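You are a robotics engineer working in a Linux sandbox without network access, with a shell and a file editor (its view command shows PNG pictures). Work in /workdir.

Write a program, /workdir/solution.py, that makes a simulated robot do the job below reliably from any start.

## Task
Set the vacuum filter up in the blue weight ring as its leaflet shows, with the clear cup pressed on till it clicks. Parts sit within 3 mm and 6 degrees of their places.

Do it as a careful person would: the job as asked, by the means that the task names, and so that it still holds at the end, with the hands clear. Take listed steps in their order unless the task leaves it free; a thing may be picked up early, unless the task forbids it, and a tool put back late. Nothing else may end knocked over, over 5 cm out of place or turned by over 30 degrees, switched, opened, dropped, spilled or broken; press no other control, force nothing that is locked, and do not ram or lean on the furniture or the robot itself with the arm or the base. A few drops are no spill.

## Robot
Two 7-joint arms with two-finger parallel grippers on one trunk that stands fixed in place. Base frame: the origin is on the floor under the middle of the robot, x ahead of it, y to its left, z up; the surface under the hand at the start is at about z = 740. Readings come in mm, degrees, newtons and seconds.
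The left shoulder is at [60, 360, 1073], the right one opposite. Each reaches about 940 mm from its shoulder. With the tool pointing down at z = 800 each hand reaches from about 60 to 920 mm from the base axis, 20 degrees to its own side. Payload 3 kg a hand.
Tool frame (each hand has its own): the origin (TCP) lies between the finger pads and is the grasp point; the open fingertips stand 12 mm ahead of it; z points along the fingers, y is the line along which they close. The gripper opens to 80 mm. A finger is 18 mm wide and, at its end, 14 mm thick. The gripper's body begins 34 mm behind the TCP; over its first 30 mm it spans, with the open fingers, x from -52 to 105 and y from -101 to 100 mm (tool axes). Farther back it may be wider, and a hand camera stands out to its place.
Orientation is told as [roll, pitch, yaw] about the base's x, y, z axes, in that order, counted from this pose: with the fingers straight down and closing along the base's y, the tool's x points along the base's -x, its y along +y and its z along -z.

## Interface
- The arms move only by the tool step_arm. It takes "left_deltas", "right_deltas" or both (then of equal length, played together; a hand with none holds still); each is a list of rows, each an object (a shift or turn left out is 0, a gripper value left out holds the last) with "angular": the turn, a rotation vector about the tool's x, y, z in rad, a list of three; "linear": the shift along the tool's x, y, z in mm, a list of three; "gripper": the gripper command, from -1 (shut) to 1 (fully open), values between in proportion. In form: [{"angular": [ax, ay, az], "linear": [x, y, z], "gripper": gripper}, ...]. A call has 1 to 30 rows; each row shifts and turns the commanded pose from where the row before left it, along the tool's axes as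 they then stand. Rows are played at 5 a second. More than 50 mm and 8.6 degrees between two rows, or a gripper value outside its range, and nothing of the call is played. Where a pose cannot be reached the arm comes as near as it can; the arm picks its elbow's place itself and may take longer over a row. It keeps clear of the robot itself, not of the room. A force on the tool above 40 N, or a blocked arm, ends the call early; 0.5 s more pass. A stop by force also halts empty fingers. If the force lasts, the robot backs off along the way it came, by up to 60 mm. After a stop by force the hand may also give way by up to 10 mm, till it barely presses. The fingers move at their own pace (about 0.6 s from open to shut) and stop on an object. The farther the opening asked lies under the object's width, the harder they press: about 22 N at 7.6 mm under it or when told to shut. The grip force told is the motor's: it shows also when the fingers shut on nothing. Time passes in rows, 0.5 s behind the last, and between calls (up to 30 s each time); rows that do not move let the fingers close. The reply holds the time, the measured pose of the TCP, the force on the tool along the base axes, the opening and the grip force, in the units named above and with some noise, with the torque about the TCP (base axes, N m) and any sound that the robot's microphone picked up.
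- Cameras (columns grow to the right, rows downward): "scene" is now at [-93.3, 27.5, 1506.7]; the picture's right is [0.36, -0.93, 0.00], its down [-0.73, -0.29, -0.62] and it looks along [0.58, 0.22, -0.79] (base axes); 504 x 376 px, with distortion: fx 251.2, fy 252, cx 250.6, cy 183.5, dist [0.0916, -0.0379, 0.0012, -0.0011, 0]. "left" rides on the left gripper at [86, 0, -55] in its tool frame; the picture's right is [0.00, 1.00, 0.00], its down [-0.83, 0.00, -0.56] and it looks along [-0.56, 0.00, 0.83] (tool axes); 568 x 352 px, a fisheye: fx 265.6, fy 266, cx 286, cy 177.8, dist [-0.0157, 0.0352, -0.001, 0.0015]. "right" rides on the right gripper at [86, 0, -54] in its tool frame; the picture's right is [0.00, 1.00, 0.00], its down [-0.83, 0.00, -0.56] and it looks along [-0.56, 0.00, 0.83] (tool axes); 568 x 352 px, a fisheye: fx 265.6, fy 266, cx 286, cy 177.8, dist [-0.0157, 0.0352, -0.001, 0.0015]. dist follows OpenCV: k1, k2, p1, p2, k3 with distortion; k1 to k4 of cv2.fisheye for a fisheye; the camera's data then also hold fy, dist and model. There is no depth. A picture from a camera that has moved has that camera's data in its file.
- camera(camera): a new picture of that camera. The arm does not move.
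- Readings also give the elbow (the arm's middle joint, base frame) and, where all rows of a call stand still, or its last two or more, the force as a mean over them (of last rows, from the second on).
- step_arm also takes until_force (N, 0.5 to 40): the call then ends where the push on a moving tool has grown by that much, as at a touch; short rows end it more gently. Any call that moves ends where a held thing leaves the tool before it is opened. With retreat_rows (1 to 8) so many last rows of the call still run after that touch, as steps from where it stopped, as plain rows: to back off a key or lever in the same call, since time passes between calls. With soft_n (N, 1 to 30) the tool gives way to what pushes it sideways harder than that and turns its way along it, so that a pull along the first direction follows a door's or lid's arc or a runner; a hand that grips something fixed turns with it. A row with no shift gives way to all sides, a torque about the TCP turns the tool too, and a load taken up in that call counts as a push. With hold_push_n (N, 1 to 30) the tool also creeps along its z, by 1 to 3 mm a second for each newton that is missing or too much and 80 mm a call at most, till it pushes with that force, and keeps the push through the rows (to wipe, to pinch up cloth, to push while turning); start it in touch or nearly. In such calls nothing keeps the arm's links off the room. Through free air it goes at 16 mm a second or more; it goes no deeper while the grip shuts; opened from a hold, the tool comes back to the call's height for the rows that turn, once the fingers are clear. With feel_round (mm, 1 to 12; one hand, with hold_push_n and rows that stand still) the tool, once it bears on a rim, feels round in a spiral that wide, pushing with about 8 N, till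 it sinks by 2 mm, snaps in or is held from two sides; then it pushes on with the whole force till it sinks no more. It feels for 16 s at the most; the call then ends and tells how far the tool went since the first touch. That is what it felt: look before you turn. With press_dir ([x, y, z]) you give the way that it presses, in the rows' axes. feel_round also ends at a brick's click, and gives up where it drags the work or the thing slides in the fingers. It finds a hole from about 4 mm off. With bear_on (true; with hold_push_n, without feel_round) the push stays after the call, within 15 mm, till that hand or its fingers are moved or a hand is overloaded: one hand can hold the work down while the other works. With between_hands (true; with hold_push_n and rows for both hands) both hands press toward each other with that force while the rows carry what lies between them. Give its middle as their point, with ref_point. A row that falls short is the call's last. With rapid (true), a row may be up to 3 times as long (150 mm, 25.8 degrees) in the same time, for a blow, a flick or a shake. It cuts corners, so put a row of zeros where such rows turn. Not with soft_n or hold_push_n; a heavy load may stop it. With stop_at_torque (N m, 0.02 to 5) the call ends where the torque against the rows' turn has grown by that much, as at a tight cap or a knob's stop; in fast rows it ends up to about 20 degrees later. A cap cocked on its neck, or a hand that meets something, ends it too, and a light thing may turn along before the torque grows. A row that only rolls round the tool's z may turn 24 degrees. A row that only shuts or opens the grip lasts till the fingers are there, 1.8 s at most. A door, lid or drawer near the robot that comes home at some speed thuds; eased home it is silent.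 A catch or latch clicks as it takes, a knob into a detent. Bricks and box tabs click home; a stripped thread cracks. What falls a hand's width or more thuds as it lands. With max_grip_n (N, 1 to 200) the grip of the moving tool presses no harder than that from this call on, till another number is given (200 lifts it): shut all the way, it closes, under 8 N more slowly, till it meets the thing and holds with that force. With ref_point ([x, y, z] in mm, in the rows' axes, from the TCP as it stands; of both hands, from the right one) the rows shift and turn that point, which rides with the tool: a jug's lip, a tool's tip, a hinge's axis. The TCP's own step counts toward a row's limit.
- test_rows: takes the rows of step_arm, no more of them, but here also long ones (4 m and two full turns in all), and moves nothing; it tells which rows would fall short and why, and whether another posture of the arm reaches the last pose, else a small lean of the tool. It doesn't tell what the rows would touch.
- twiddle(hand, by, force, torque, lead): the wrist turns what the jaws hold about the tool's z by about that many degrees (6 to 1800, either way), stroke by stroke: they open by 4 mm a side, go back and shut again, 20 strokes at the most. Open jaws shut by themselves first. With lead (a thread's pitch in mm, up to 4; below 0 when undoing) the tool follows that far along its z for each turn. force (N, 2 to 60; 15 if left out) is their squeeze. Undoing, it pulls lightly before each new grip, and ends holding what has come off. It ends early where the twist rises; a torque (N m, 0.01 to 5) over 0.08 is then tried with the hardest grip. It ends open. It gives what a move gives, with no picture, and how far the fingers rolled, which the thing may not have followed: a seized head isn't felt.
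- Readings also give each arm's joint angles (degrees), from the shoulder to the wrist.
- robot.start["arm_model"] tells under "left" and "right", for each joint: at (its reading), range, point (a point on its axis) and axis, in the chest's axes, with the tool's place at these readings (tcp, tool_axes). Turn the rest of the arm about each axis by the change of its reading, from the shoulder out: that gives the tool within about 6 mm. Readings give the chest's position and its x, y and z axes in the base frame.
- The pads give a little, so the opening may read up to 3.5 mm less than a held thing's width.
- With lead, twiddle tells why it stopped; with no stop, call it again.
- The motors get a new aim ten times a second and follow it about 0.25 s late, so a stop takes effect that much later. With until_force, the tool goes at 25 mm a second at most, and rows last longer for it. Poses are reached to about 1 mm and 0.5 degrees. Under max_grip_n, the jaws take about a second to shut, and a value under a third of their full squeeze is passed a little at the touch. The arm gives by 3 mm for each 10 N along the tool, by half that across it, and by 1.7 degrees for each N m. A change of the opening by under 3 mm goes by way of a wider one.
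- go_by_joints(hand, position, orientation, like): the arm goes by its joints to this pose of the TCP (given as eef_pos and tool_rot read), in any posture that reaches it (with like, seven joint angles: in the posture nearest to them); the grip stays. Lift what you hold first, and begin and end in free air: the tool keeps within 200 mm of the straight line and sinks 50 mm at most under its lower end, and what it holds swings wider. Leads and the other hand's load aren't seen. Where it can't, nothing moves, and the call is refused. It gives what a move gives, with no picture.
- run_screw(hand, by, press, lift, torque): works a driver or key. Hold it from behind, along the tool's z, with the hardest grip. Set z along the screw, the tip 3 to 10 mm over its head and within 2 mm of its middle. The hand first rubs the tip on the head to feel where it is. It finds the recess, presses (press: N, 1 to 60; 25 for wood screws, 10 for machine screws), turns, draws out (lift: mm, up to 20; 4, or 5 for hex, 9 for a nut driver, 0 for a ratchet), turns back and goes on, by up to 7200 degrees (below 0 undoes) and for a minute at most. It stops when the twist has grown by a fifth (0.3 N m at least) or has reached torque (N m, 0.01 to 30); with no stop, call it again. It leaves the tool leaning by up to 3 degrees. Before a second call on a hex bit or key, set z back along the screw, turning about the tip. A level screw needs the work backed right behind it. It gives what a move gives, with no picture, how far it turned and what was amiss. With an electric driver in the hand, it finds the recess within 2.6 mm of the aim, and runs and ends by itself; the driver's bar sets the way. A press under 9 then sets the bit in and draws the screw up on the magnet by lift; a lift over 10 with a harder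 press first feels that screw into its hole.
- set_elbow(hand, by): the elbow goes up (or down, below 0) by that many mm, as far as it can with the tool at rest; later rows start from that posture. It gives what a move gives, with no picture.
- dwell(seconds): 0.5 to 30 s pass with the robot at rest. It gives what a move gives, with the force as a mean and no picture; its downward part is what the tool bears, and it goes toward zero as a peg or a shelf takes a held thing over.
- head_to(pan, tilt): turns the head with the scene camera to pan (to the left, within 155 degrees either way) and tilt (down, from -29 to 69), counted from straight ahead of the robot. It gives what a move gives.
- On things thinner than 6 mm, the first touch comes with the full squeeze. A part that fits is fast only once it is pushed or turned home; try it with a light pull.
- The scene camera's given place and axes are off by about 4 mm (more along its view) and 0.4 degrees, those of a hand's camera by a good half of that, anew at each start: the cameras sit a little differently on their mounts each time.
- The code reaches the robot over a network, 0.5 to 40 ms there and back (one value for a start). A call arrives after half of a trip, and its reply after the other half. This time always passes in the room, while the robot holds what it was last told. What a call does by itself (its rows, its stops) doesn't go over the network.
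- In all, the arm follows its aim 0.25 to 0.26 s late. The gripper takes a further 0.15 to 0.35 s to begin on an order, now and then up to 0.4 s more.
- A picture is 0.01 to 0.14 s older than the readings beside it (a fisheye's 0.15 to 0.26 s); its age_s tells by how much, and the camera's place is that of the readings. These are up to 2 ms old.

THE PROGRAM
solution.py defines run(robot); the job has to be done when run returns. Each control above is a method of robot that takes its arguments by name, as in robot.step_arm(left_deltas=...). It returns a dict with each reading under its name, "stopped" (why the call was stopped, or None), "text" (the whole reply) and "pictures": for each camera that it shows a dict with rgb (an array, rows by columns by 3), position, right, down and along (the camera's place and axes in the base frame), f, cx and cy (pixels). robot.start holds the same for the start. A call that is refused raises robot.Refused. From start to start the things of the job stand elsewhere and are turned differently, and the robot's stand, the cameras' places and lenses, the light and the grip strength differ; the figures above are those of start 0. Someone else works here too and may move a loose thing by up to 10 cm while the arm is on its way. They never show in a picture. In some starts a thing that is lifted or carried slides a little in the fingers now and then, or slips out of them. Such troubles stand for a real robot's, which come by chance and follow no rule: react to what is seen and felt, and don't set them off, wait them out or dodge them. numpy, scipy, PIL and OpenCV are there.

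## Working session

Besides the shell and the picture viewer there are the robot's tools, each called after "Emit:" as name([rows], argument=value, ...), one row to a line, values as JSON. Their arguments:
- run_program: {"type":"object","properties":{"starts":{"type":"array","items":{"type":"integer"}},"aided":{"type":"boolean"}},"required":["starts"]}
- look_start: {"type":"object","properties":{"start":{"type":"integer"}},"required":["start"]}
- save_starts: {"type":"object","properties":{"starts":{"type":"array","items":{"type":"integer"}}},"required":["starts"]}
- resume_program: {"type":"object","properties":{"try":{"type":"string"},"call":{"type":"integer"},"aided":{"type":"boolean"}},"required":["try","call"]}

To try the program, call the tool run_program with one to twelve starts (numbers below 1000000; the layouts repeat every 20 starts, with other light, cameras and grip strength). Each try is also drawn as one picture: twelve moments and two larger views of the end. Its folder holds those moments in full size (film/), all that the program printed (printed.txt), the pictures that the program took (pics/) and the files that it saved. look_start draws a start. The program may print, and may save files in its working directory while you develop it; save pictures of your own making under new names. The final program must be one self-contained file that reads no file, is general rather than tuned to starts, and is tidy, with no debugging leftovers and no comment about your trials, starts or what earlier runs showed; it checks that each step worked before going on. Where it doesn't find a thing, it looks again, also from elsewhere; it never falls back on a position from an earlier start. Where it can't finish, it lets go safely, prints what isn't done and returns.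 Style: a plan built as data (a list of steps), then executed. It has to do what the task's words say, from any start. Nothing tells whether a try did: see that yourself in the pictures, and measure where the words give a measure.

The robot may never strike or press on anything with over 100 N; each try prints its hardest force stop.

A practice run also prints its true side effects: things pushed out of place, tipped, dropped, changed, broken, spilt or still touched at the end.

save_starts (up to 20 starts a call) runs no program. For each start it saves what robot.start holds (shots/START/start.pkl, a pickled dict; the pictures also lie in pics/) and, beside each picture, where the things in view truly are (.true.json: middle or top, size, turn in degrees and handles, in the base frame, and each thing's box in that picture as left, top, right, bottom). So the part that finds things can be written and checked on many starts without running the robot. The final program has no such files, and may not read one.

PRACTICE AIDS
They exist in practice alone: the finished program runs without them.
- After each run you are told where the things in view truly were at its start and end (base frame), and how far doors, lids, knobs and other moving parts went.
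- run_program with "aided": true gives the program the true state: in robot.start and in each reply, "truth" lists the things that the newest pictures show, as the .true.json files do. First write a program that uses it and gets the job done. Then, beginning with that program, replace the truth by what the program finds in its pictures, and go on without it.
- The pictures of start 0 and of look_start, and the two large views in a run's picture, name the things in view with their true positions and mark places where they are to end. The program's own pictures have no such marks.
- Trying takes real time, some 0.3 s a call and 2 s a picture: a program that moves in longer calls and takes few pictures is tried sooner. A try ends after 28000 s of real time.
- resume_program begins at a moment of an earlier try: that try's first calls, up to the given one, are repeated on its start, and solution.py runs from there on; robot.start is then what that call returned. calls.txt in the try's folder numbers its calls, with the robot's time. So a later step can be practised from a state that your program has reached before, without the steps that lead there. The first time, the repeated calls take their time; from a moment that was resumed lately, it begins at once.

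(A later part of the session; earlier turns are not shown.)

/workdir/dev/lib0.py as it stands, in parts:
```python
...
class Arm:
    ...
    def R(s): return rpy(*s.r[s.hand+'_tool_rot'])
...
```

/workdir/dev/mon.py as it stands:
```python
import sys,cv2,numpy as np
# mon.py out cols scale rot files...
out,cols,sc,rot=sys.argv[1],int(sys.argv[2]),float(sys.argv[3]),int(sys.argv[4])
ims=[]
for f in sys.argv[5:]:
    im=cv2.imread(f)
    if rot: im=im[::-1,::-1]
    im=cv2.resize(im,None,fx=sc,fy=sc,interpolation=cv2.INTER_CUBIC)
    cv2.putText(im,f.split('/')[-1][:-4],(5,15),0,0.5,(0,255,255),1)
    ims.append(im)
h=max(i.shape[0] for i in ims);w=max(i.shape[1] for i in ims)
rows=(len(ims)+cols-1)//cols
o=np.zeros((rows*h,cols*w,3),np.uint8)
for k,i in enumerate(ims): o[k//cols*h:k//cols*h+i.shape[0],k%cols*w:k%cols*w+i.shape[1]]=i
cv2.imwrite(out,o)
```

Emit:
run_program(starts=[31,32,33,34,35,36,37,38,39], aided=true)

```text
start 31: the program ran to its end; ended at 74 s after 68 calls; force stops 0; side effects: none; picture: runs/012_start31/film.png
truly, at the start (base frame, mm): flask weight ring middle [408.0, 112.0, 753.0], turned -57.0 degrees; side-arm flask middle [375.0, -57.0, 792.0], turned -52.0 degrees; rubber bung middle [402.0, 264.0, 751.0], turned -93.0 degrees; funnel base middle [532.0, -175.0, 776.0], turned -80.0 degrees; sieve plate middle [456.0, -188.0, 792.0], turned -80.0 degrees; filter disc middle [382.0, -201.0, 793.0], turned -80.0 degrees; funnel lid middle [569.0, 127.0, 753.0], turned -116.0 degrees; funnel cup middle [552.0, -79.0, 774.0], turned 45.0 degrees; pump vane middle [475.0, 330.0, 771.0], turned -90.0 degrees; pump vane middle [522.0, 330.0, 771.0], turned -90.0 degrees; exhaust poppet middle [426.0, 330.0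, 757.0], turned -90.0 degrees; slotted rotor middle [574.0, 330.0, 782.0], turned -90.0 degrees; rotor stand middle [500.0, 330.0, 753.0], turned -90.0 degrees; funnel stand middle [456.0, -188.0, 765.0], turned -80.0 degrees; tails jar middle [420.0, -275.0, 761.0], turned -90.0 degrees; drive coupling middle [395.0, 440.0, 750.0], turned -90.0 degrees
truly, at the end (base frame, mm): flask weight ring middle [408.0, 112.0, 753.0], turned -57.0 degrees; side-arm flask middle [440.0, -45.0, 792.0], turned -50.0 degrees; rubber bung middle [402.0, 264.0, 751.0], turned -93.0 degrees; funnel base middle [532.0, -175.0, 776.0], turned -80.0 degrees; sieve plate middle [456.0, -188.0, 792.0], turned -80.0 degrees; filter disc middle [382.0, -201.0, 793.0], turned -80.0 degrees; funnel lid middle [569.0, 127.0, 753.0], turned -116.0 degrees; funnel cup middle [552.0, -79.0, 774.0], turned 45.0 degrees; funnel stand middle [456.0, -188.0, 765.0], turned -80.0 degrees; tails jar middle [420.0, -275.0, 761.0], turned -90.0 degrees; main jar middle [390.0, -355.0, 761.0], turned -90.0 degrees; cold pack middle [305.0, -390.0, 751.0], turned -90.0 degrees; shipping label middle [515.0, -400.0, 815.0], turned -90.0 degrees; heads jar middle [390.0, -435.0, 761.0], turned -90.0 degrees; label feeder middle [541.0, -400.0, 777.0], turned -90.0 degrees; brown carton left bottom flap middle [328.0, -595.0, 748.0], turned to 0.0 degrees (shut 90.0, open 0.0)
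truly, parts that move: brown carton left bottom flap turns from 90 (shut) to 0 (open) degrees: 0 at the start, 0 to 0 on the way, 0 at the end; brown carton left wall turns from 90 (shut) to 0 (open) degrees: 2 at the start, 2 to 2 on the way, 2 at the end; brown carton front bottom flap turns from 90 (shut) to 0 (open) degrees: 0 at the start, 0 to 0 on the way, 0 at the end

start 32: the program ran to its end; ended at 69 s after 63 calls; force stops 0; side effects: none; picture: runs/012_start32/film.png
truly, at the start (base frame, mm): flask weight ring middle [522.0, 8.0, 753.0], turned 6.0 degrees; side-arm flask middle [579.0, 244.0, 792.0], turned 79.0 degrees; rubber bung middle [364.0, 50.0, 751.0], turned -91.0 degrees; funnel base middle [612.0, -135.0, 776.0], turned -87.0 degrees; sieve plate middle [534.0, -139.0, 792.0], turned -87.0 degrees; filter disc middle [459.0, -143.0, 793.0], turned -87.0 degrees; funnel lid middle [355.0, -21.0, 753.0], turned -147.0 degrees; funnel cup middle [429.0, 146.0, 774.0], turned 94.0 degrees; shipping label middle [565.0, -400.0, 815.0], turned -90.0 degrees; slotted rotor middle [624.0, 330.0, 782.0], turned -90.0 degrees; pump vane middle [572.0, 330.0, 771.0], turned -90.0 degrees; tails jar middle [470.0, -275.0, 761.0], turned -90.0 degrees; label feeder middle [591.0, -400.0, 777.0], turned -90.0 degrees; pump vane middle [525.0, 330.0, 771.0], turned -90.0 degrees; funnel stand middle [534.0, -139.0, 765.0], turned -87.0 degrees; main jar middle [440.0, -355.0, 761.0], turned -90.0 degrees
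truly, at the end (base frame, mm): flask weight ring middle [522.0, 8.0, 753.0], turned 6.0 degrees; side-arm flask middle [579.0, 244.0, 792.0], turned 79.0 degrees; rubber bung middle [364.0, 50.0, 751.0], turned -91.0 degrees; funnel base middle [612.0, -135.0, 776.0], turned -87.0 degrees; sieve plate middle [534.0, -139.0, 792.0], turned -87.0 degrees; filter disc middle [459.0, -143.0, 793.0], turned -87.0 degrees; funnel lid middle [355.0, -21.0, 753.0], turned -147.0 degrees; funnel cup middle [429.0, 146.0, 774.0], turned 94.0 degrees; funnel stand middle [534.0, -139.0, 765.0], turned -87.0 degrees; tails jar middle [470.0, -275.0, 761.0], turned -90.0 degrees; main jar middle [440.0, -355.0, 761.0], turned -90.0 degrees; shipping label middle [565.0, -400.0, 815.0], turned -90.0 degrees; cold pack middle [355.0, -390.0, 751.0], turned -90.0 degrees; label feeder middle [591.0, -400.0, 777.0], turned -90.0 degrees; heads jar middle [440.0, -435.0, 761.0], turned -90.0 degrees; brown carton left bottom flap middle [378.0, -595.0, 748.0], turned to 0.0 degrees (shut 90.0, open 0.0)
truly, parts that move: brown carton left bottom flap turns from 90 (shut) to 0 (open) degrees: 0 at the start, 0 to 0 on the way, 0 at the end; brown carton front bottom flap turns from 90 (shut) to 0 (open) degrees: 0 at the start, 0 to 0 on the way, 0 at the end; brown carton left wall turns from 90 (shut) to 0 (open) degrees: 2 at the start, 2 to 2 on the way, 2 at the end

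start 33: the program ran to its end; ended at 78 s after 68 calls; force stops 0; side effects: none; picture: runs/012_start33/film.png
truly, at the start (base frame, mm): flask weight ring middle [455.0, -70.0, 753.0], turned 12.0 degrees; side-arm flask middle [632.0, 77.0, 792.0], turned 152.0 degrees; rubber bung middle [445.0, 157.0, 751.0], turned 124.0 degrees; funnel base middle [530.0, -224.0, 776.0], turned -68.0 degrees; sieve plate middle [458.0, -253.0, 792.0], turned -68.0 degrees; filter disc middle [388.0, -281.0, 793.0], turned -68.0 degrees; funnel lid middle [612.0, -89.0, 753.0], turned -106.0 degrees; funnel cup middle [658.0, -189.0, 774.0], turned -53.0 degrees; funnel stand middle [458.0, -253.0, 765.0], turned -68.0 degrees; tails jar middle [470.0, -375.0, 761.0], turned -90.0 degrees; slotted rotor middle [624.0, 230.0, 782.0], turned -90.0 degrees; shipping label middle [565.0, -500.0, 815.0], turned -90.0 degrees; pump vane middle [572.0, 230.0, 771.0], turned -90.0 degrees; pump vane middle [525.0, 230.0, 771.0], turned -90.0 degrees; label feeder middle [591.0, -500.0, 777.0], turned -90.0 degrees; rotor stand middle [550.0, 230.0, 753.0], turned -90.0 degrees
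truly, at the end (base frame, mm): flask weight ring middle [455.0, -70.0, 753.0], turned 12.0 degrees; side-arm flask middle [632.0, 77.0, 792.0], turned 152.0 degrees; rubber bung middle [445.0, 157.0, 751.0], turned 124.0 degrees; funnel base middle [530.0, -224.0, 776.0], turned -68.0 degrees; sieve plate middle [458.0, -253.0, 792.0], turned -68.0 degrees; filter disc middle [388.0, -281.0, 793.0], turned -68.0 degrees; funnel lid middle [612.0, -89.0, 753.0], turned -106.0 degrees; funnel cup middle [658.0, -189.0, 774.0], turned -53.0 degrees; funnel stand middle [458.0, -253.0, 765.0], turned -68.0 degrees; tails jar middle [470.0, -375.0, 761.0], turned -90.0 degrees; main jar middle [440.0, -455.0, 761.0], turned -90.0 degrees; cold pack middle [355.0, -490.0, 751.0], turned -90.0 degrees; shipping label middle [565.0, -500.0, 815.0], turned -90.0 degrees; heads jar middle [440.0, -535.0, 761.0], turned -90.0 degrees; label feeder middle [591.0, -500.0, 777.0], turned -90.0 degrees; inlet strainer middle [380.0, 440.0, 752.0], turned -90.0 degrees

start 34: the program ran to its end; ended at 69 s after 63 calls; force stops 0; side effects: none; picture: runs/012_start34/film.png
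truly, at the start (base frame, mm): flask weight ring middle [401.0, -110.0, 753.0], turned -115.0 degrees; side-arm flask middle [469.0, 46.0, 792.0], turned 129.0 degrees; rubber bung middle [571.0, -143.0, 751.0], turned -53.0 degrees; funnel base middle [473.0, -267.0, 776.0], turned -81.0 degrees; sieve plate middle [396.0, -278.0, 792.0], turned -81.0 degrees; filter disc middle [322.0, -289.0, 793.0], turned -81.0 degrees; funnel lid middle [648.0, 132.0, 753.0], turned 49.0 degrees; funnel cup middle [329.0, 52.0, 774.0], turned -17.0 degrees; shipping label middle [515.0, -500.0, 815.0], turned -90.0 degrees; tails jar middle [420.0, -375.0, 761.0], turned -90.0 degrees; label feeder middle [541.0, -500.0, 777.0], turned -90.0 degrees; funnel stand middle [396.0, -278.0, 765.0], turned -81.0 degrees; main jar middle [390.0, -455.0, 761.0], turned -90.0 degrees; slotted rotor middle [574.0, 230.0, 782.0], turned -90.0 degrees; pump vane middle [522.0, 230.0, 771.0], turned -90.0 degrees; pump vane middle [475.0, 230.0, 771.0], turned -90.0 degrees
truly, at the end (base frame, mm): flask weight ring middle [401.0, -110.0, 753.0], turned -115.0 degrees; side-arm flask middle [469.0, 46.0, 792.0], turned 129.0 degrees; rubber bung middle [571.0, -143.0, 751.0], turned -53.0 degrees; funnel base middle [473.0, -267.0, 776.0], turned -81.0 degrees; sieve plate middle [396.0, -278.0, 792.0], turned -81.0 degrees; filter disc middle [322.0, -289.0, 793.0], turned -81.0 degrees; funnel lid middle [648.0, 132.0, 753.0], turned 49.0 degrees; funnel cup middle [329.0, 52.0, 774.0], turned -17.0 degrees; funnel stand middle [396.0, -278.0, 765.0], turned -81.0 degrees; tails jar middle [420.0, -375.0, 761.0], turned -90.0 degrees; main jar middle [390.0, -455.0, 761.0],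 turned -90.0 degrees; cold pack middle [305.0, -490.0, 751.0], turned -90.0 degrees; heads jar middle [390.0, -535.0, 761.0], turned -90.0 degrees; shipping label middle [515.0, -500.0, 815.0], turned -90.0 degrees; inlet strainer middle [330.0, 440.0, 752.0], turned -90.0 degrees; label feeder middle [541.0, -500.0, 777.0], turned -90.0 degrees

start 35: the program ran to its end; ended at 82 s after 68 calls; force stops 0; side effects: none; picture: runs/012_start35/film.png
truly, at the start (base frame, mm): flask weight ring middle [372.0, 24.0, 753.0], turned 88.0 degrees; side-arm flask middle [537.0, 244.0, 792.0], turned -87.0 degrees; rubber bung middle [607.0, -58.0, 751.0], turned -176.0 degrees; funnel base middle [510.0, -132.0, 776.0], turned -91.0 degrees; sieve plate middle [432.0, -130.0, 792.0], turned -91.0 degrees; filter disc middle [357.0, -129.0, 793.0], turned -91.0 degrees; funnel lid middle [399.0, 145.0, 753.0], turned 48.0 degrees; funnel cup middle [524.0, 36.0, 774.0], turned -22.0 degrees; slotted rotor middle [574.0, 380.0, 782.0], turned -90.0 degrees; shipping label middle [515.0, -350.0, 815.0], turned -90.0 degrees; pump vane middle [522.0, 380.0, 771.0], turned -90.0 degrees; funnel stand middle [432.0, -130.0, 765.0], turned -91.0 degrees; tails jar middle [420.0, -225.0, 761.0], turned -90.0 degrees; pump vane middle [475.0, 380.0, 771.0], turned -90.0 degrees; vacuum filter leaflet middle [787.0, 100.0, 873.0], turned -93.0 degrees; rotor stand middle [500.0, 380.0, 753.0], turned -90.0 degrees
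truly, at the end (base frame, mm): flask weight ring middle [372.0, 24.0, 753.0], turned 88.0 degrees; side-arm flask middle [537.0, 244.0, 792.0], turned -87.0 degrees; rubber bung middle [607.0, -58.0, 751.0], turned -176.0 degrees; funnel base middle [510.0, -132.0, 776.0], turned -91.0 degrees; sieve plate middle [432.0, -130.0, 792.0], turned -91.0 degrees; filter disc middle [357.0, -129.0, 793.0], turned -91.0 degrees; funnel lid middle [399.0, 145.0, 753.0], turned 48.0 degrees; funnel cup middle [524.0, 36.0, 774.0], turned -22.0 degrees; funnel stand middle [432.0, -130.0, 765.0], turned -91.0 degrees; tails jar middle [420.0, -225.0, 761.0], turned -90.0 degrees; main jar middle [390.0, -305.0, 761.0], turned -90.0 degrees; cold pack middle [305.0, -340.0, 751.0], turned -90.0 degrees; shipping label middle [515.0, -350.0, 815.0], turned -90.0 degrees; heads jar middle [390.0, -385.0, 761.0], turned -90.0 degrees; label feeder middle [541.0, -350.0, 777.0], turned -90.0 degrees; brown carton left bottom flap middle [328.0, -545.0, 748.0], turned to 0.0 degrees (shut 90.0, open 0.0)
truly, parts that move: brown carton left bottom flap turns from 90 (shut) to 0 (open) degrees: 0 at the start, 0 to 0 on the way, 0 at the end; brown carton left wall turns from 90 (shut) to 0 (open) degrees: 2 at the start, 2 to 2 on the way, 2 at the end; brown carton front bottom flap turns from 90 (shut) to 0 (open) degrees: 0 at the start, 0 to 0 on the way, 0 at the end; brown carton left top flap turns from 90 (shut) to 0 (open) degrees: 0 at the start, 0 to 0 on the way, 0 at the end

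start 36: the program ran to its end; ended at 77 s after 68 calls; force stops 0; side effects: none; picture: runs/012_start36/film.png
truly, at the start (base frame, mm): flask weight ring middle [490.0, -22.0, 753.0], turned 172.0 degrees; side-arm flask middle [542.0, 133.0, 792.0], turned 24.0 degrees; rubber bung middle [429.0, 178.0, 751.0], turned 55.0 degrees; funnel base middle [447.0, -208.0, 776.0], turned -84.0 degrees; sieve plate middle [370.0, -217.0, 792.0], turned -84.0 degrees; filter disc middle [295.0, -225.0, 793.0], turned -84.0 degrees; funnel lid middle [374.0, 98.0, 753.0], turned -149.0 degrees; funnel cup middle [312.0, -58.0, 774.0], turned -150.0 degrees; slotted rotor middle [574.0, 280.0, 782.0], turned -90.0 degrees; pump vane middle [522.0, 280.0, 771.0], turned -90.0 degrees; shipping label middle [515.0, -450.0, 815.0], turned -90.0 degrees; pump vane middle [475.0, 280.0, 771.0], turned -90.0 degrees; tails jar middle [420.0, -325.0, 761.0], turned -90.0 degrees; rotor stand middle [500.0, 280.0, 753.0], turned -90.0 degrees; rotary vane stage leaflet middle [779.0, 470.0, 873.0], turned -90.0 degrees; vacuum filter leaflet middle [725.0, 21.0, 873.0], turned -87.0 degrees
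truly, at the end (base frame, mm): flask weight ring middle [490.0, -22.0, 753.0], turned 172.0 degrees; side-arm flask middle [542.0, 133.0, 792.0], turned 24.0 degrees; rubber bung middle [429.0, 178.0, 751.0], turned 55.0 degrees; funnel base middle [447.0, -208.0, 776.0], turned -84.0 degrees; sieve plate middle [370.0, -217.0, 792.0], turned -84.0 degrees; filter disc middle [295.0, -225.0, 793.0], turned -84.0 degrees; funnel lid middle [374.0, 98.0, 753.0], turned -149.0 degrees; funnel cup middle [312.0, -58.0, 774.0], turned -150.0 degrees; funnel stand middle [370.0, -217.0, 765.0], turned -84.0 degrees; tails jar middle [420.0, -325.0, 761.0], turned -90.0 degrees; main jar middle [390.0, -405.0, 761.0], turned -90.0 degrees; cold pack middle [305.0, -440.0, 751.0], turned -90.0 degrees; heads jar middle [390.0, -485.0, 761.0], turned -90.0 degrees; shipping label middle [515.0, -450.0, 815.0], turned -90.0 degrees; inlet strainer middle [330.0, 490.0, 752.0], turned -90.0 degrees; brass thumb nut middle [395.0, 515.0, 748.0], turned -90.0 degrees
truly, parts that move: brown carton left bottom flap turns from 90 (shut) to 0 (open) degrees: 0 at the start, 0 to 0 on the way, 0 at the end; brown carton left wall turns from 90 (shut) to 0 (open) degrees: 2 at the start, 2 to 2 on the way, 2 at the end

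start 37: the program ran to its end; ended at 71 s after 63 calls; force stops 0; side effects: none; picture: runs/012_start37/film.png
truly, at the start (base frame, mm): flask weight ring middle [433.0, 89.0, 753.0], turned -173.0 degrees; side-arm flask middle [579.0, 52.0, 792.0], turned -61.0 degrees; rubber bung middle [600.0, 172.0, 751.0], turned 132.0 degrees; funnel base middle [527.0, -232.0, 776.0], turned -111.0 degrees; sieve plate middle [454.0, -204.0, 792.0], turned -111.0 degrees; filter disc middle [384.0, -177.0, 793.0], turned -111.0 degrees; funnel lid middle [307.0, 30.0, 753.0], turned 175.0 degrees; funnel cup middle [369.0, -56.0, 774.0], turned -104.0 degrees; funnel stand middle [454.0, -204.0, 765.0], turned -111.0 degrees; slotted rotor middle [574.0, 280.0, 782.0], turned -90.0 degrees; pump vane middle [522.0, 280.0, 771.0], turned -90.0 degrees; tails jar middle [420.0, -325.0, 761.0], turned -90.0 degrees; vacuum filter leaflet middle [788.0, -56.0, 873.0], turned -90.0 degrees; pump vane middle [475.0, 280.0, 771.0], turned -90.0 degrees; rotary vane stage leaflet middle [779.0, 470.0, 873.0], turned -90.0 degrees; rotor stand middle [500.0, 280.0, 753.0], turned -90.0 degrees
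truly, at the end (base frame, mm): flask weight ring middle [433.0, 89.0, 753.0], turned -173.0 degrees; side-arm flask middle [579.0, 52.0, 792.0], turned -61.0 degrees; rubber bung middle [600.0, 172.0, 751.0], turned 132.0 degrees; funnel base middle [527.0, -232.0, 776.0], turned -111.0 degrees; sieve plate middle [454.0, -204.0, 792.0], turned -111.0 degrees; filter disc middle [384.0, -177.0, 793.0], turned -111.0 degrees; funnel lid middle [307.0, 30.0, 753.0], turned 175.0 degrees; funnel cup middle [369.0, -56.0, 774.0], turned -104.0 degrees; funnel stand middle [454.0, -204.0, 765.0], turned -111.0 degrees; tails jar middle [420.0, -325.0, 761.0], turned -90.0 degrees; main jar middle [390.0, -405.0, 761.0], turned -90.0 degrees; cold pack middle [305.0, -440.0, 751.0], turned -90.0 degrees; shipping label middle [515.0, -450.0, 815.0], turned -90.0 degrees; heads jar middle [390.0, -485.0, 761.0], turned -90.0 degrees; label feeder middle [541.0, -450.0, 777.0], turned -90.0 degrees; brown carton left bottom flap middle [328.0, -645.0, 748.0], turned to 0.0 degrees (shut 90.0, open 0.0)
truly, parts that move: brown carton left bottom flap turns from 90 (shut) to 0 (open) degrees: 0 at the start, 0 to 0 on the way, 0 at the end; brown carton left wall turns from 90 (shut) to 0 (open) degrees: 2 at the start, 2 to 2 on the way, 2 at the end

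start 38: the program ran to its end; ended at 73 s after 68 calls; force stops 0; side effects: none; picture: runs/012_start38/film.png
truly, at the start (base frame, mm): flask weight ring middle [699.0, 90.0, 753.0], turned -107.0 degrees; side-arm flask middle [702.0, 303.0, 792.0], turned 68.0 degrees; rubber bung middle [535.0, 183.0, 751.0], turned 102.0 degrees; funnel base middle [656.0, -53.0, 776.0], turned -86.0 degrees; sieve plate middle [578.0, -58.0, 792.0], turned -86.0 degrees; filter disc middle [503.0, -63.0, 793.0], turned -86.0 degrees; funnel lid middle [470.0, 316.0, 753.0], turned -3.0 degrees; funnel cup middle [509.0, 41.0, 774.0], turned 149.0 degrees; pump vane middle [625.0, 430.0, 771.0], turned -90.0 degrees; pump vane middle [672.0, 430.0, 771.0], turned -90.0 degrees; exhaust poppet middle [576.0, 430.0, 757.0], turned -90.0 degrees; slotted rotor middle [724.0, 430.0, 782.0], turned -90.0 degrees; rotor stand middle [650.0, 430.0, 753.0], turned -90.0 degrees; drive coupling middle [545.0, 540.0, 750.0], turned -90.0 degrees; funnel stand middle [578.0, -58.0, 765.0], turned -86.0 degrees; tails jar middle [570.0, -175.0, 761.0], turned -90.0 degrees
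truly, at the end (base frame, mm): flask weight ring middle [699.0, 90.0, 753.0], turned -107.0 degrees; side-arm flask middle [702.0, 303.0, 792.0], turned 68.0 degrees; rubber bung middle [535.0, 183.0, 751.0], turned 102.0 degrees; funnel base middle [656.0, -53.0, 776.0], turned -86.0 degrees; sieve plate middle [578.0, -58.0, 792.0], turned -86.0 degrees; filter disc middle [503.0, -63.0, 793.0], turned -86.0 degrees; funnel lid middle [470.0, 316.0, 753.0], turned -3.0 degrees; funnel cup middle [509.0, 41.0, 774.0], turned 149.0 degrees; funnel stand middle [578.0, -58.0, 765.0], turned -86.0 degrees; tails jar middle [570.0, -175.0, 761.0], turned -90.0 degrees; main jar middle [540.0, -255.0, 761.0], turned -90.0 degrees; cold pack middle [455.0, -290.0, 751.0], turned -90.0 degrees; shipping label middle [665.0, -300.0, 815.0], turned -90.0 degrees; heads jar middle [540.0, -335.0, 761.0], turned -90.0 degrees; label feeder middle [691.0, -300.0, 777.0], turned -90.0 degrees; brown carton left bottom flap middle [478.0, -495.0, 748.0], turned to 0.0 degrees (shut 90.0, open 0.0)
truly, parts that move: brown carton left bottom flap turns from 90 (shut) to 0 (open) degrees: 0 at the start, 0 to 0 on the way, 0 at the end; brown carton front bottom flap turns from 90 (shut) to 0 (open) degrees: 0 at the start, 0 to 0 on the way, 0 at the end; brown carton back bottom flap turns from 90 (shut) to 0 (open) degrees: 0 at the start, 0 to 0 on the way, 0 at the end; brown carton left wall turns from 90 (shut) to 0 (open) degrees: 2 at the start, 2 to 2 on the way, 2 at the end

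start 39: the program ran to its end; ended at 76 s after 68 calls; force stops 0; side effects: none; picture: runs/012_start39/film.png
truly, at the start (base frame, mm): flask weight ring middle [442.0, 99.0, 753.0], turned 92.0 degrees; side-arm flask middle [538.0, 269.0, 792.0], turned 102.0 degrees; rubber bung middle [382.0, 235.0, 751.0], turned -15.0 degrees; funnel base middle [550.0, -135.0, 776.0], turned -108.0 degrees; sieve plate middle [475.0, -111.0, 792.0], turned -108.0 degrees; filter disc middle [404.0, -88.0, 793.0], turned -108.0 degrees; funnel lid middle [301.0, 177.0, 753.0], turned 56.0 degrees; funnel cup middle [578.0, 137.0, 774.0], turned 137.0 degrees; pump vane middle [522.0, 380.0, 771.0], turned -90.0 degrees; pump vane middle [475.0, 380.0, 771.0], turned -90.0 degrees; slotted rotor middle [574.0, 380.0, 782.0], turned -90.0 degrees; rotor stand middle [500.0, 380.0, 753.0], turned -90.0 degrees; exhaust poppet middle [426.0, 380.0, 757.0], turned -90.0 degrees; funnel stand middle [475.0, -111.0, 765.0], turned -108.0 degrees; tails jar middle [420.0, -225.0, 761.0], turned -90.0 degrees; drive coupling middle [395.0, 490.0, 750.0], turned -90.0 degrees
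truly, at the end (base frame, mm): flask weight ring middle [442.0, 99.0, 753.0], turned 92.0 degrees; side-arm flask middle [538.0, 269.0, 792.0], turned 102.0 degrees; rubber bung middle [382.0, 235.0, 751.0], turned -15.0 degrees; funnel base middle [550.0, -135.0, 776.0], turned -108.0 degrees; sieve plate middle [475.0, -111.0, 792.0], turned -108.0 degrees; filter disc middle [404.0, -88.0, 793.0], turned -108.0 degrees; funnel lid middle [301.0, 177.0, 753.0], turned 56.0 degrees; funnel cup middle [578.0, 137.0, 774.0], turned 137.0 degrees; funnel stand middle [475.0, -111.0, 765.0], turned -108.0 degrees; tails jar middle [420.0, -225.0, 761.0], turned -90.0 degrees; main jar middle [390.0, -305.0, 761.0], turned -90.0 degrees; shipping label middle [515.0, -350.0, 815.0], turned -90.0 degrees; cold pack middle [305.0, -340.0, 751.0], turned -90.0 degrees; label feeder middle [541.0, -350.0, 777.0], turned -90.0 degrees; heads jar middle [390.0, -385.0, 761.0], turned -90.0 degrees; brown carton left bottom flap middle [328.0, -545.0, 748.0], turned to 0.0 degrees (shut 90.0, open 0.0)
truly, parts that move: brown carton left bottom flap turns from 90 (shut) to 0 (open) degrees: 0 at the start, 0 to 0 on the way, 0 at the end; brown carton left wall turns from 90 (shut) to 0 (open) degrees: 2 at the start, 2 to 2 on the way, 2 at the end; brown carton front bottom flap turns from 90 (shut) to 0 (open) degrees: 0 at the start, 0 to 0 on the way, 0 at the end; brown carton left top flap turns from 90 (shut) to 0 (open) degrees: 0 at the start, 0 to 0 on the way, 0 at the end
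```

```bash
cd /workdir && mkdir -p data && for d in runs/01[012]_start*; do s=${d##*start}; cp $d/log.pkl data/$s.pkl; done; ls data; ls runs/011_start21 runs/011_start21/pics | head -40; python3 dev/mon.py out/a.png 3 1 1 $(ls runs/011_start23/pics/*.png | grep -v 000_ | head -16)
```

```text
20.pkl
21.pkl
22.pkl
23.pkl
24.pkl
25.pkl
26.pkl
27.pkl
28.pkl
29.pkl
30.pkl
31.pkl
32.pkl
33.pkl
34.pkl
35.pkl
36.pkl
37.pkl
38.pkl
39.pkl
runs/011_start21:
calls.txt
film
film.png
log.pkl
pics
printed.txt
solution.py

runs/011_start21/pics:
000_left.json
000_left.png
000_right.json
000_right.png
000_scene.json
000_scene.png
008_left.json
008_left.png
012_left.json
012_left.png
015_left.json
015_left.png
020_right.json
020_right.png
024_right.json
024_right.png
027_right.json
027_right.png
034_right.json
034_right.png
037_right.json
037_right.png
041_right.json
041_right.png
044_right.json
044_right.png
050_right.json
050_right.png
056_right.json
056_right.png
```

View /workdir/out/a.png

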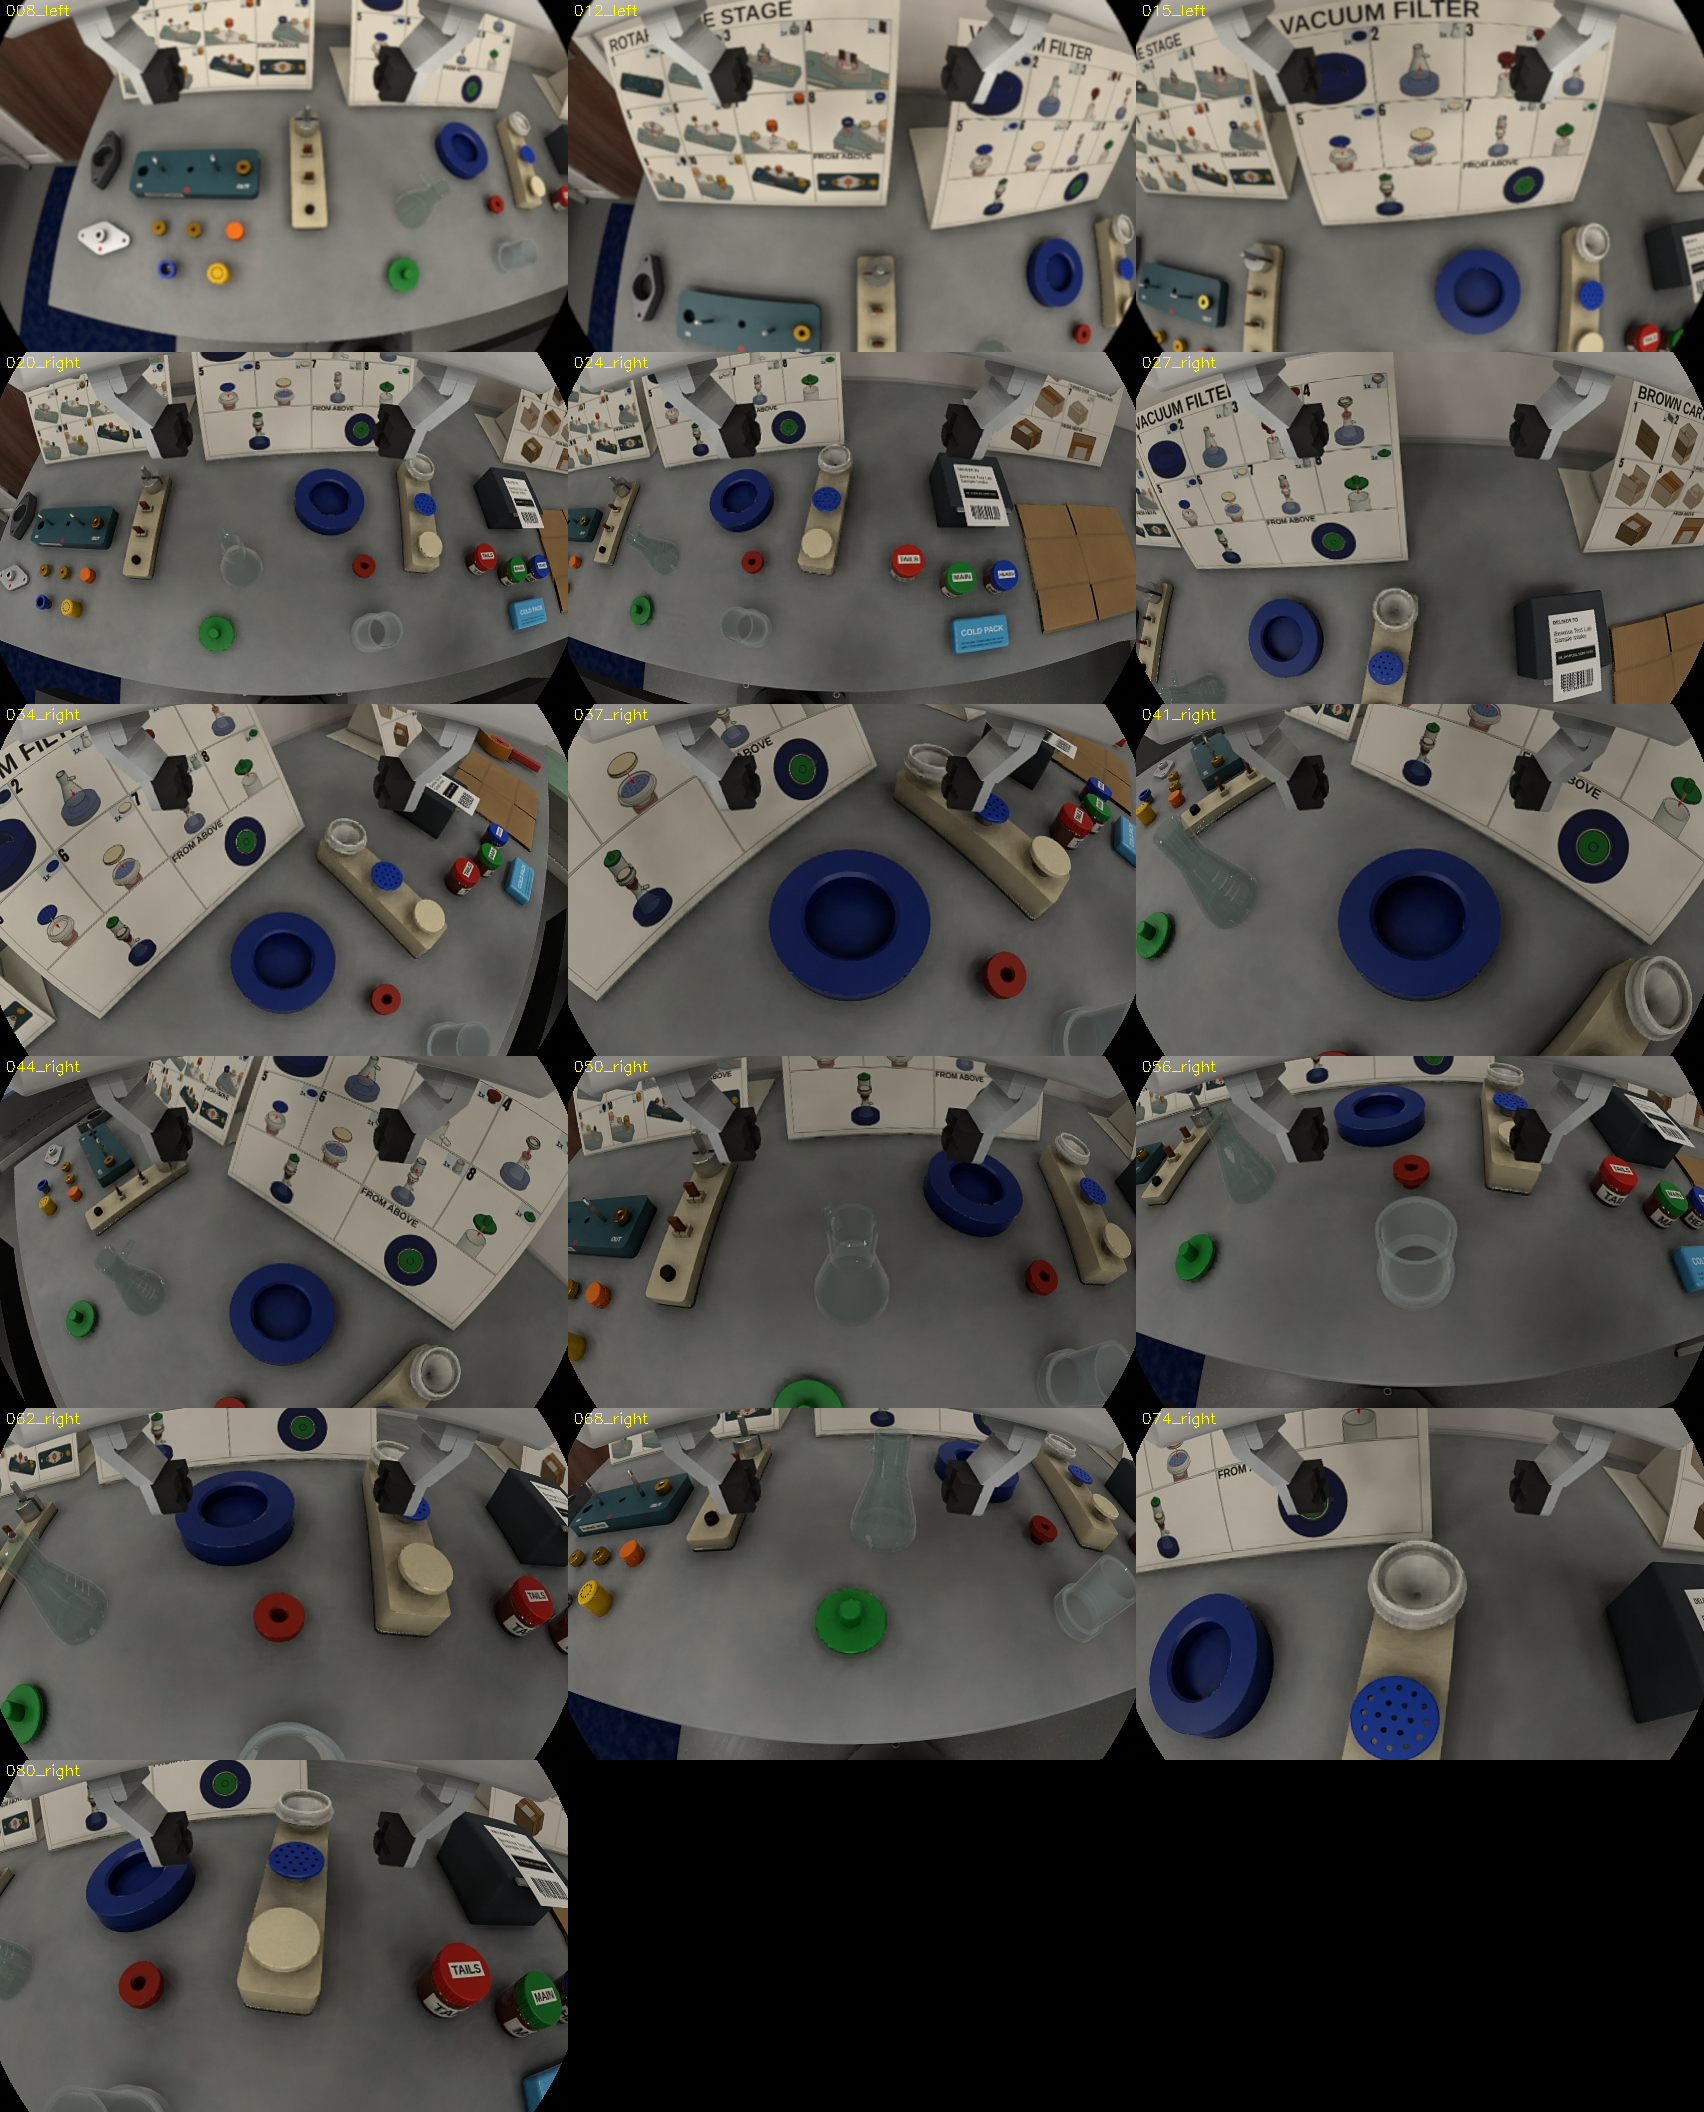

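```bash
cd /workdir && cat > dev/data.py <<'E'
import pickle,numpy as np,cv2
def load(s): return pickle.load(open(f'/workdir/data/{s}.pkl','rb'))
def mont(f,ims,cols,sc=1):
    ims=[cv2.resize(np.ascontiguousarray(i),None,fx=sc,fy=sc,interpolation=cv2.INTER_AREA if sc<1 else cv2.INTER_CUBIC) for i in ims]
    h=max(i.shape[0] for i in ims);w=max(i.shape[1] for i in ims)
    rows=(len(ims)+cols-1)//cols
    o=np.zeros((rows*h,cols*w,3),np.uint8)
    for k,i in enumerate(ims):
        if i.ndim==2: i=np.dstack([i]*3)
        o[k//cols*h:k//cols*h+i.shape[0],k%cols*w:k%cols*w+i.shape[1]]=i
    cv2.imwrite(f,o[:,:,::-1])
E
python3 - <<'E'
import sys; sys.path.insert(0,'dev')
from data import *
mont('out/a.png',[load(s)[3]['pic']['rgb'][::-1,::-1] for s in range(20,40)],4,.75)
E
```

```text
(no output)
```

View /workdir/out/a.png

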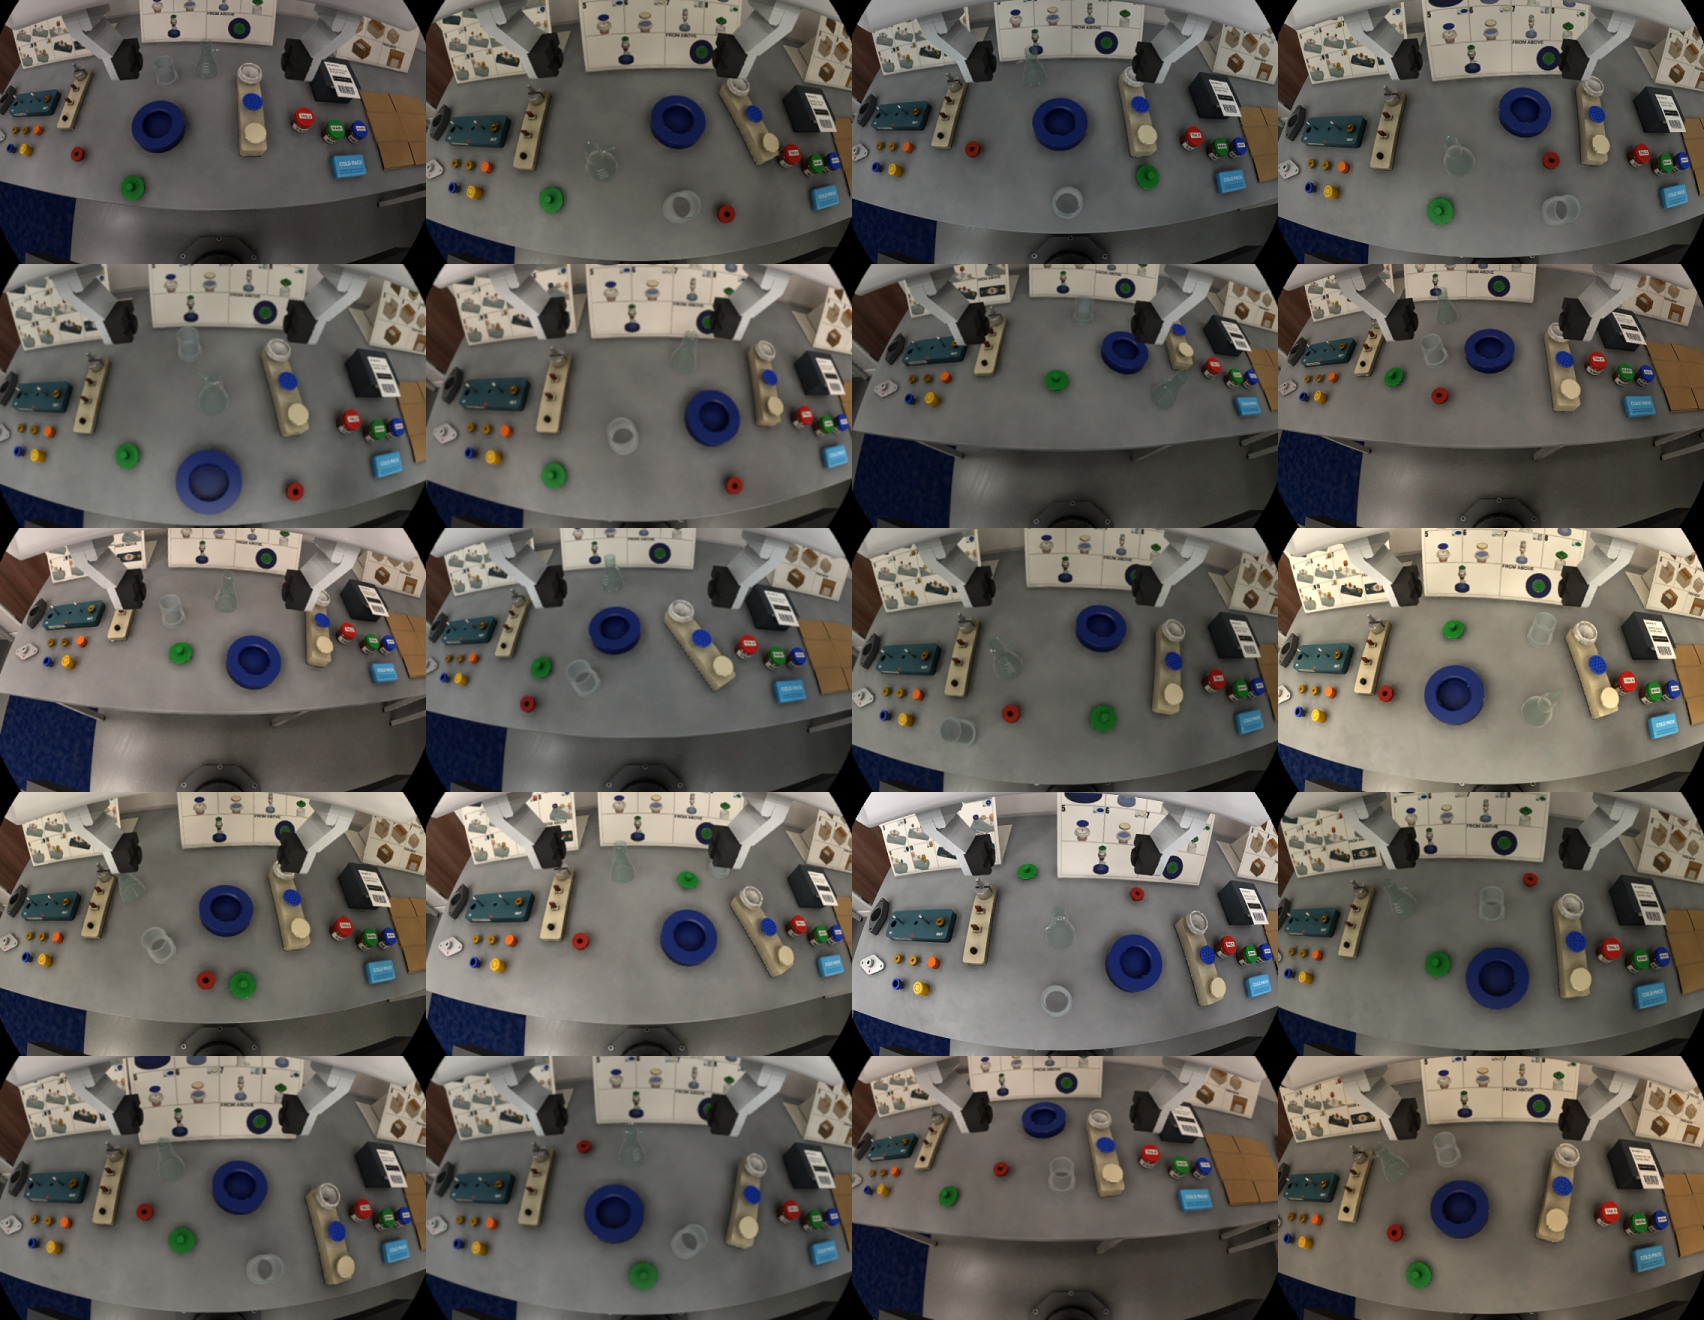

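```bash
cd /workdir && cat > dev/v0.py <<'E'
import numpy as np, cv2
from scipy import ndimage as ndi
from scipy.optimize import least_squares
from scipy.spatial.transform import Rotation as Rot
DOWN=np.diag([-1.,1.,-1.])
def rpy(r,p,y): return Rot.from_euler('xyz',[r,p,y],degrees=True).as_matrix()@DOWN
M=Rot.from_euler('xyz',[-34.2,0,90],degrees=True).as_matrix(); m=np.array([85.7,0,-54.])
class View:
    def __init__(s,l):
        s.p=l['pic']; s.rgb=s.p['rgb']; R=rpy(*l['rot']); s.C=np.array(l['pos'])+R@m; s.R=R@M; s.l=l
        g=np.stack(np.meshgrid(np.arange(280,700,6.),np.arange(-350,400,6.),[740.]),-1).reshape(-1,3)
        uv=s.proj(g); ok=(uv[:,0]>60)&(uv[:,0]<508)&(uv[:,1]>5)&(uv[:,1]<240)
        px=s.rgb[uv[ok,1].astype(int),uv[ok,0].astype(int)].astype(float)+4
        lg=np.log(px); grey=np.ptp(lg,axis=1)<.35
        s.table=np.median(lg[grey],0)
        s.lg=(np.log(s.rgb.astype(np.float32)+4)-s.table).astype(np.float32)
    def proj(s,P):
        p=s.p; q=(np.asarray(P,float)-s.C)@s.R
        k=p['dist']
        r=np.hypot(q[...,0],q[...,1])+1e-9
        th=np.arctan2(r,q[...,2]); t2=th*th
        d=th*(1+t2*(k[0]+t2*(k[1]+t2*(k[2]+t2*k[3]))))/r
        return np.stack([p['f']*d*q[...,0]+p['cx'],p['fy']*d*q[...,1]+p['cy']],-1)
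E
python3 - <<'E'
import sys; sys.path.insert(0,'dev')
from data import *; from v0 import *
np.set_printoptions(precision=2,suppress=True,linewidth=160)
pts={'flask weight ring':(47,766),'rubber bung':(13,763),'funnel lid':(18,750),'sieve plate':(0,794),'filter disc':(10,796),'funnel base':(25,806),'side-arm flask':(8,760),'funnel cup':(22,775),'tails jar':(20,782),'main jar':(20,782),'heads jar':(20,782),'funnel stand':(0,775),'table':(0,0)}
out={k:[] for k in pts}
ims=[]
for s in range(20,40):
    L=load(s)
    for l in L[:6]:
        v=View(l)
        for t in l['truth']:
            if t['name'] in pts:
                r,z=pts[t['name']]; a=np.linspace(0,6.28,24); c=np.array(t['centre'][:2])
                if t['name']=='funnel stand': y=np.radians(t['yaw']+90); c=c-37*np.array([np.cos(y),np.sin(y)]); r=4
                if t['name']=='sieve plate': r=8
                uv=v.proj(np.stack([c[0]+r*np.cos(a),c[1]+r*np.sin(a),0*a+z],-1))
                if uv[:,1].max()<240 and uv[:,1].min()>3 and abs(uv[:,0]-284).max()<240:
                    x=np.median(v.lg[uv[:,1].round().astype(int),uv[:,0].round().astype(int)],0)
                    out[t['name']].append([x[0]-x[1],x[2]-x[1],x.mean()])
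        if s in(21,24,28,31) and l in (L[0],L[3]):
            g=cv2.GaussianBlur(v.lg,(0,0),1.0)
            ims.append(np.clip(128+np.dstack([(g[...,0]-g[...,1])*800,g.mean(-1)*200,(g[...,2]-g[...,1])*800]),0,255).astype(np.uint8)[::-1,::-1])
for k,o in out.items():
    if o: print(k,len(o),np.percentile(o,[2,50,98],axis=0).T.ravel())
mont('out/a.png',ims,3)
E
```

```text
Traceback (most recent call last):
  File "<stdin>", line 20, in <module>
ValueError: The truth value of an array with more than one element is ambiguous. Use a.any() or a.all()
```

```bash
cd /workdir && cat > dev/t1.py <<'E'
import sys; sys.path.insert(0,'dev')
from data import *; from v0 import *
np.set_printoptions(precision=2,suppress=True,linewidth=160)
pts={'flask weight ring':(47,766),'rubber bung':(13,763),'funnel lid':(18,750),'sieve plate':(0,794),'filter disc':(10,796),'funnel base':(25,806),'side-arm flask':(8,760),'funnel cup':(22,775),'tails jar':(20,782),'main jar':(20,782),'heads jar':(20,782),'funnel stand':(0,775),'table':(0,0)}
out={k:[] for k in pts}
ims=[]
for s in range(20,40):
    L=load(s)
    for i,l in enumerate(L[:6]):
        v=View(l)
        for t in l['truth']:
            if t['name'] in pts:
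                r,z=pts[t['name']]; a=np.linspace(0,6.28,24); c=np.array(t['centre'][:2])
                if t['name']=='funnel stand': y=np.radians(t['yaw']+90); c=c-37*np.array([np.cos(y),np.sin(y)]); r=4
                if t['name']=='sieve plate': r=8
                uv=v.proj(np.stack([c[0]+r*np.cos(a),c[1]+r*np.sin(a),0*a+z],-1))
                if uv[:,1].max()<240 and uv[:,1].min()>3 and abs(uv[:,0]-284).max()<240:
                    x=np.median(v.lg[uv[:,1].round().astype(int),uv[:,0].round().astype(int)],0)
                    out[t['name']].append([x[0]-x[1],x[2]-x[1],x.mean()])
        if s in(21,24,28) and i in (0,3,4):
            g=cv2.GaussianBlur(v.lg,(0,0),1.0)
            ims.append(np.clip(128+np.dstack([(g[...,0]-g[...,1])*800,g.mean(-1)*200,(g[...,2]-g[...,1])*800]),0,255).astype(np.uint8)[::-1,::-1])
for k,o in out.items():
    if o: print(k,len(o),np.percentile(o,[2,50,98],axis=0).T.ravel())
mont('out/a.png',ims,3)
E
python3 dev/t1.py
```

```text
flask weight ring 77 [-0.41 -0.34 -0.14  0.53  0.88  0.96 -0.92 -0.82 -0.34]
rubber bung 64 [ 0.89  1.18  1.32 -0.33 -0.25 -0.13 -1.01 -0.79 -0.52]
funnel lid 69 [-1.48 -1.2  -0.5  -1.07 -0.92 -0.43 -0.92 -0.73 -0.12]
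sieve plate 77 [-0.73 -0.59 -0.36  0.81  1.01  1.09 -0.76 -0.58 -0.22]
filter disc 60 [ 0.05  0.07  0.08 -0.2  -0.19 -0.17  0.37  0.51  0.6 ]
funnel base 58 [ 0.    0.03  0.04 -0.06 -0.03 -0.01 -0.12  0.26  0.5 ]
side-arm flask 85 [-0.11 -0.09 -0.04 -0.05 -0.03 -0.01 -0.21 -0.13 -0.03]
funnel cup 69 [-0.06 -0.04 -0.01 -0.01  0.01  0.02 -0.14 -0.01  0.18]
tails jar 26 [ 1.06  1.47  1.64 -0.28 -0.18 -0.11 -0.86 -0.72 -0.41]
main jar 23 [-1.27 -1.07 -0.74 -0.99 -0.85 -0.65 -0.83 -0.71 -0.48]
heads jar 10 [-0.63 -0.51 -0.32  0.9   0.97  1.05 -0.77 -0.65 -0.48]
funnel stand 34 [ 0.06  0.08  0.09 -0.19 -0.17 -0.13  0.04  0.16  0.37]
```

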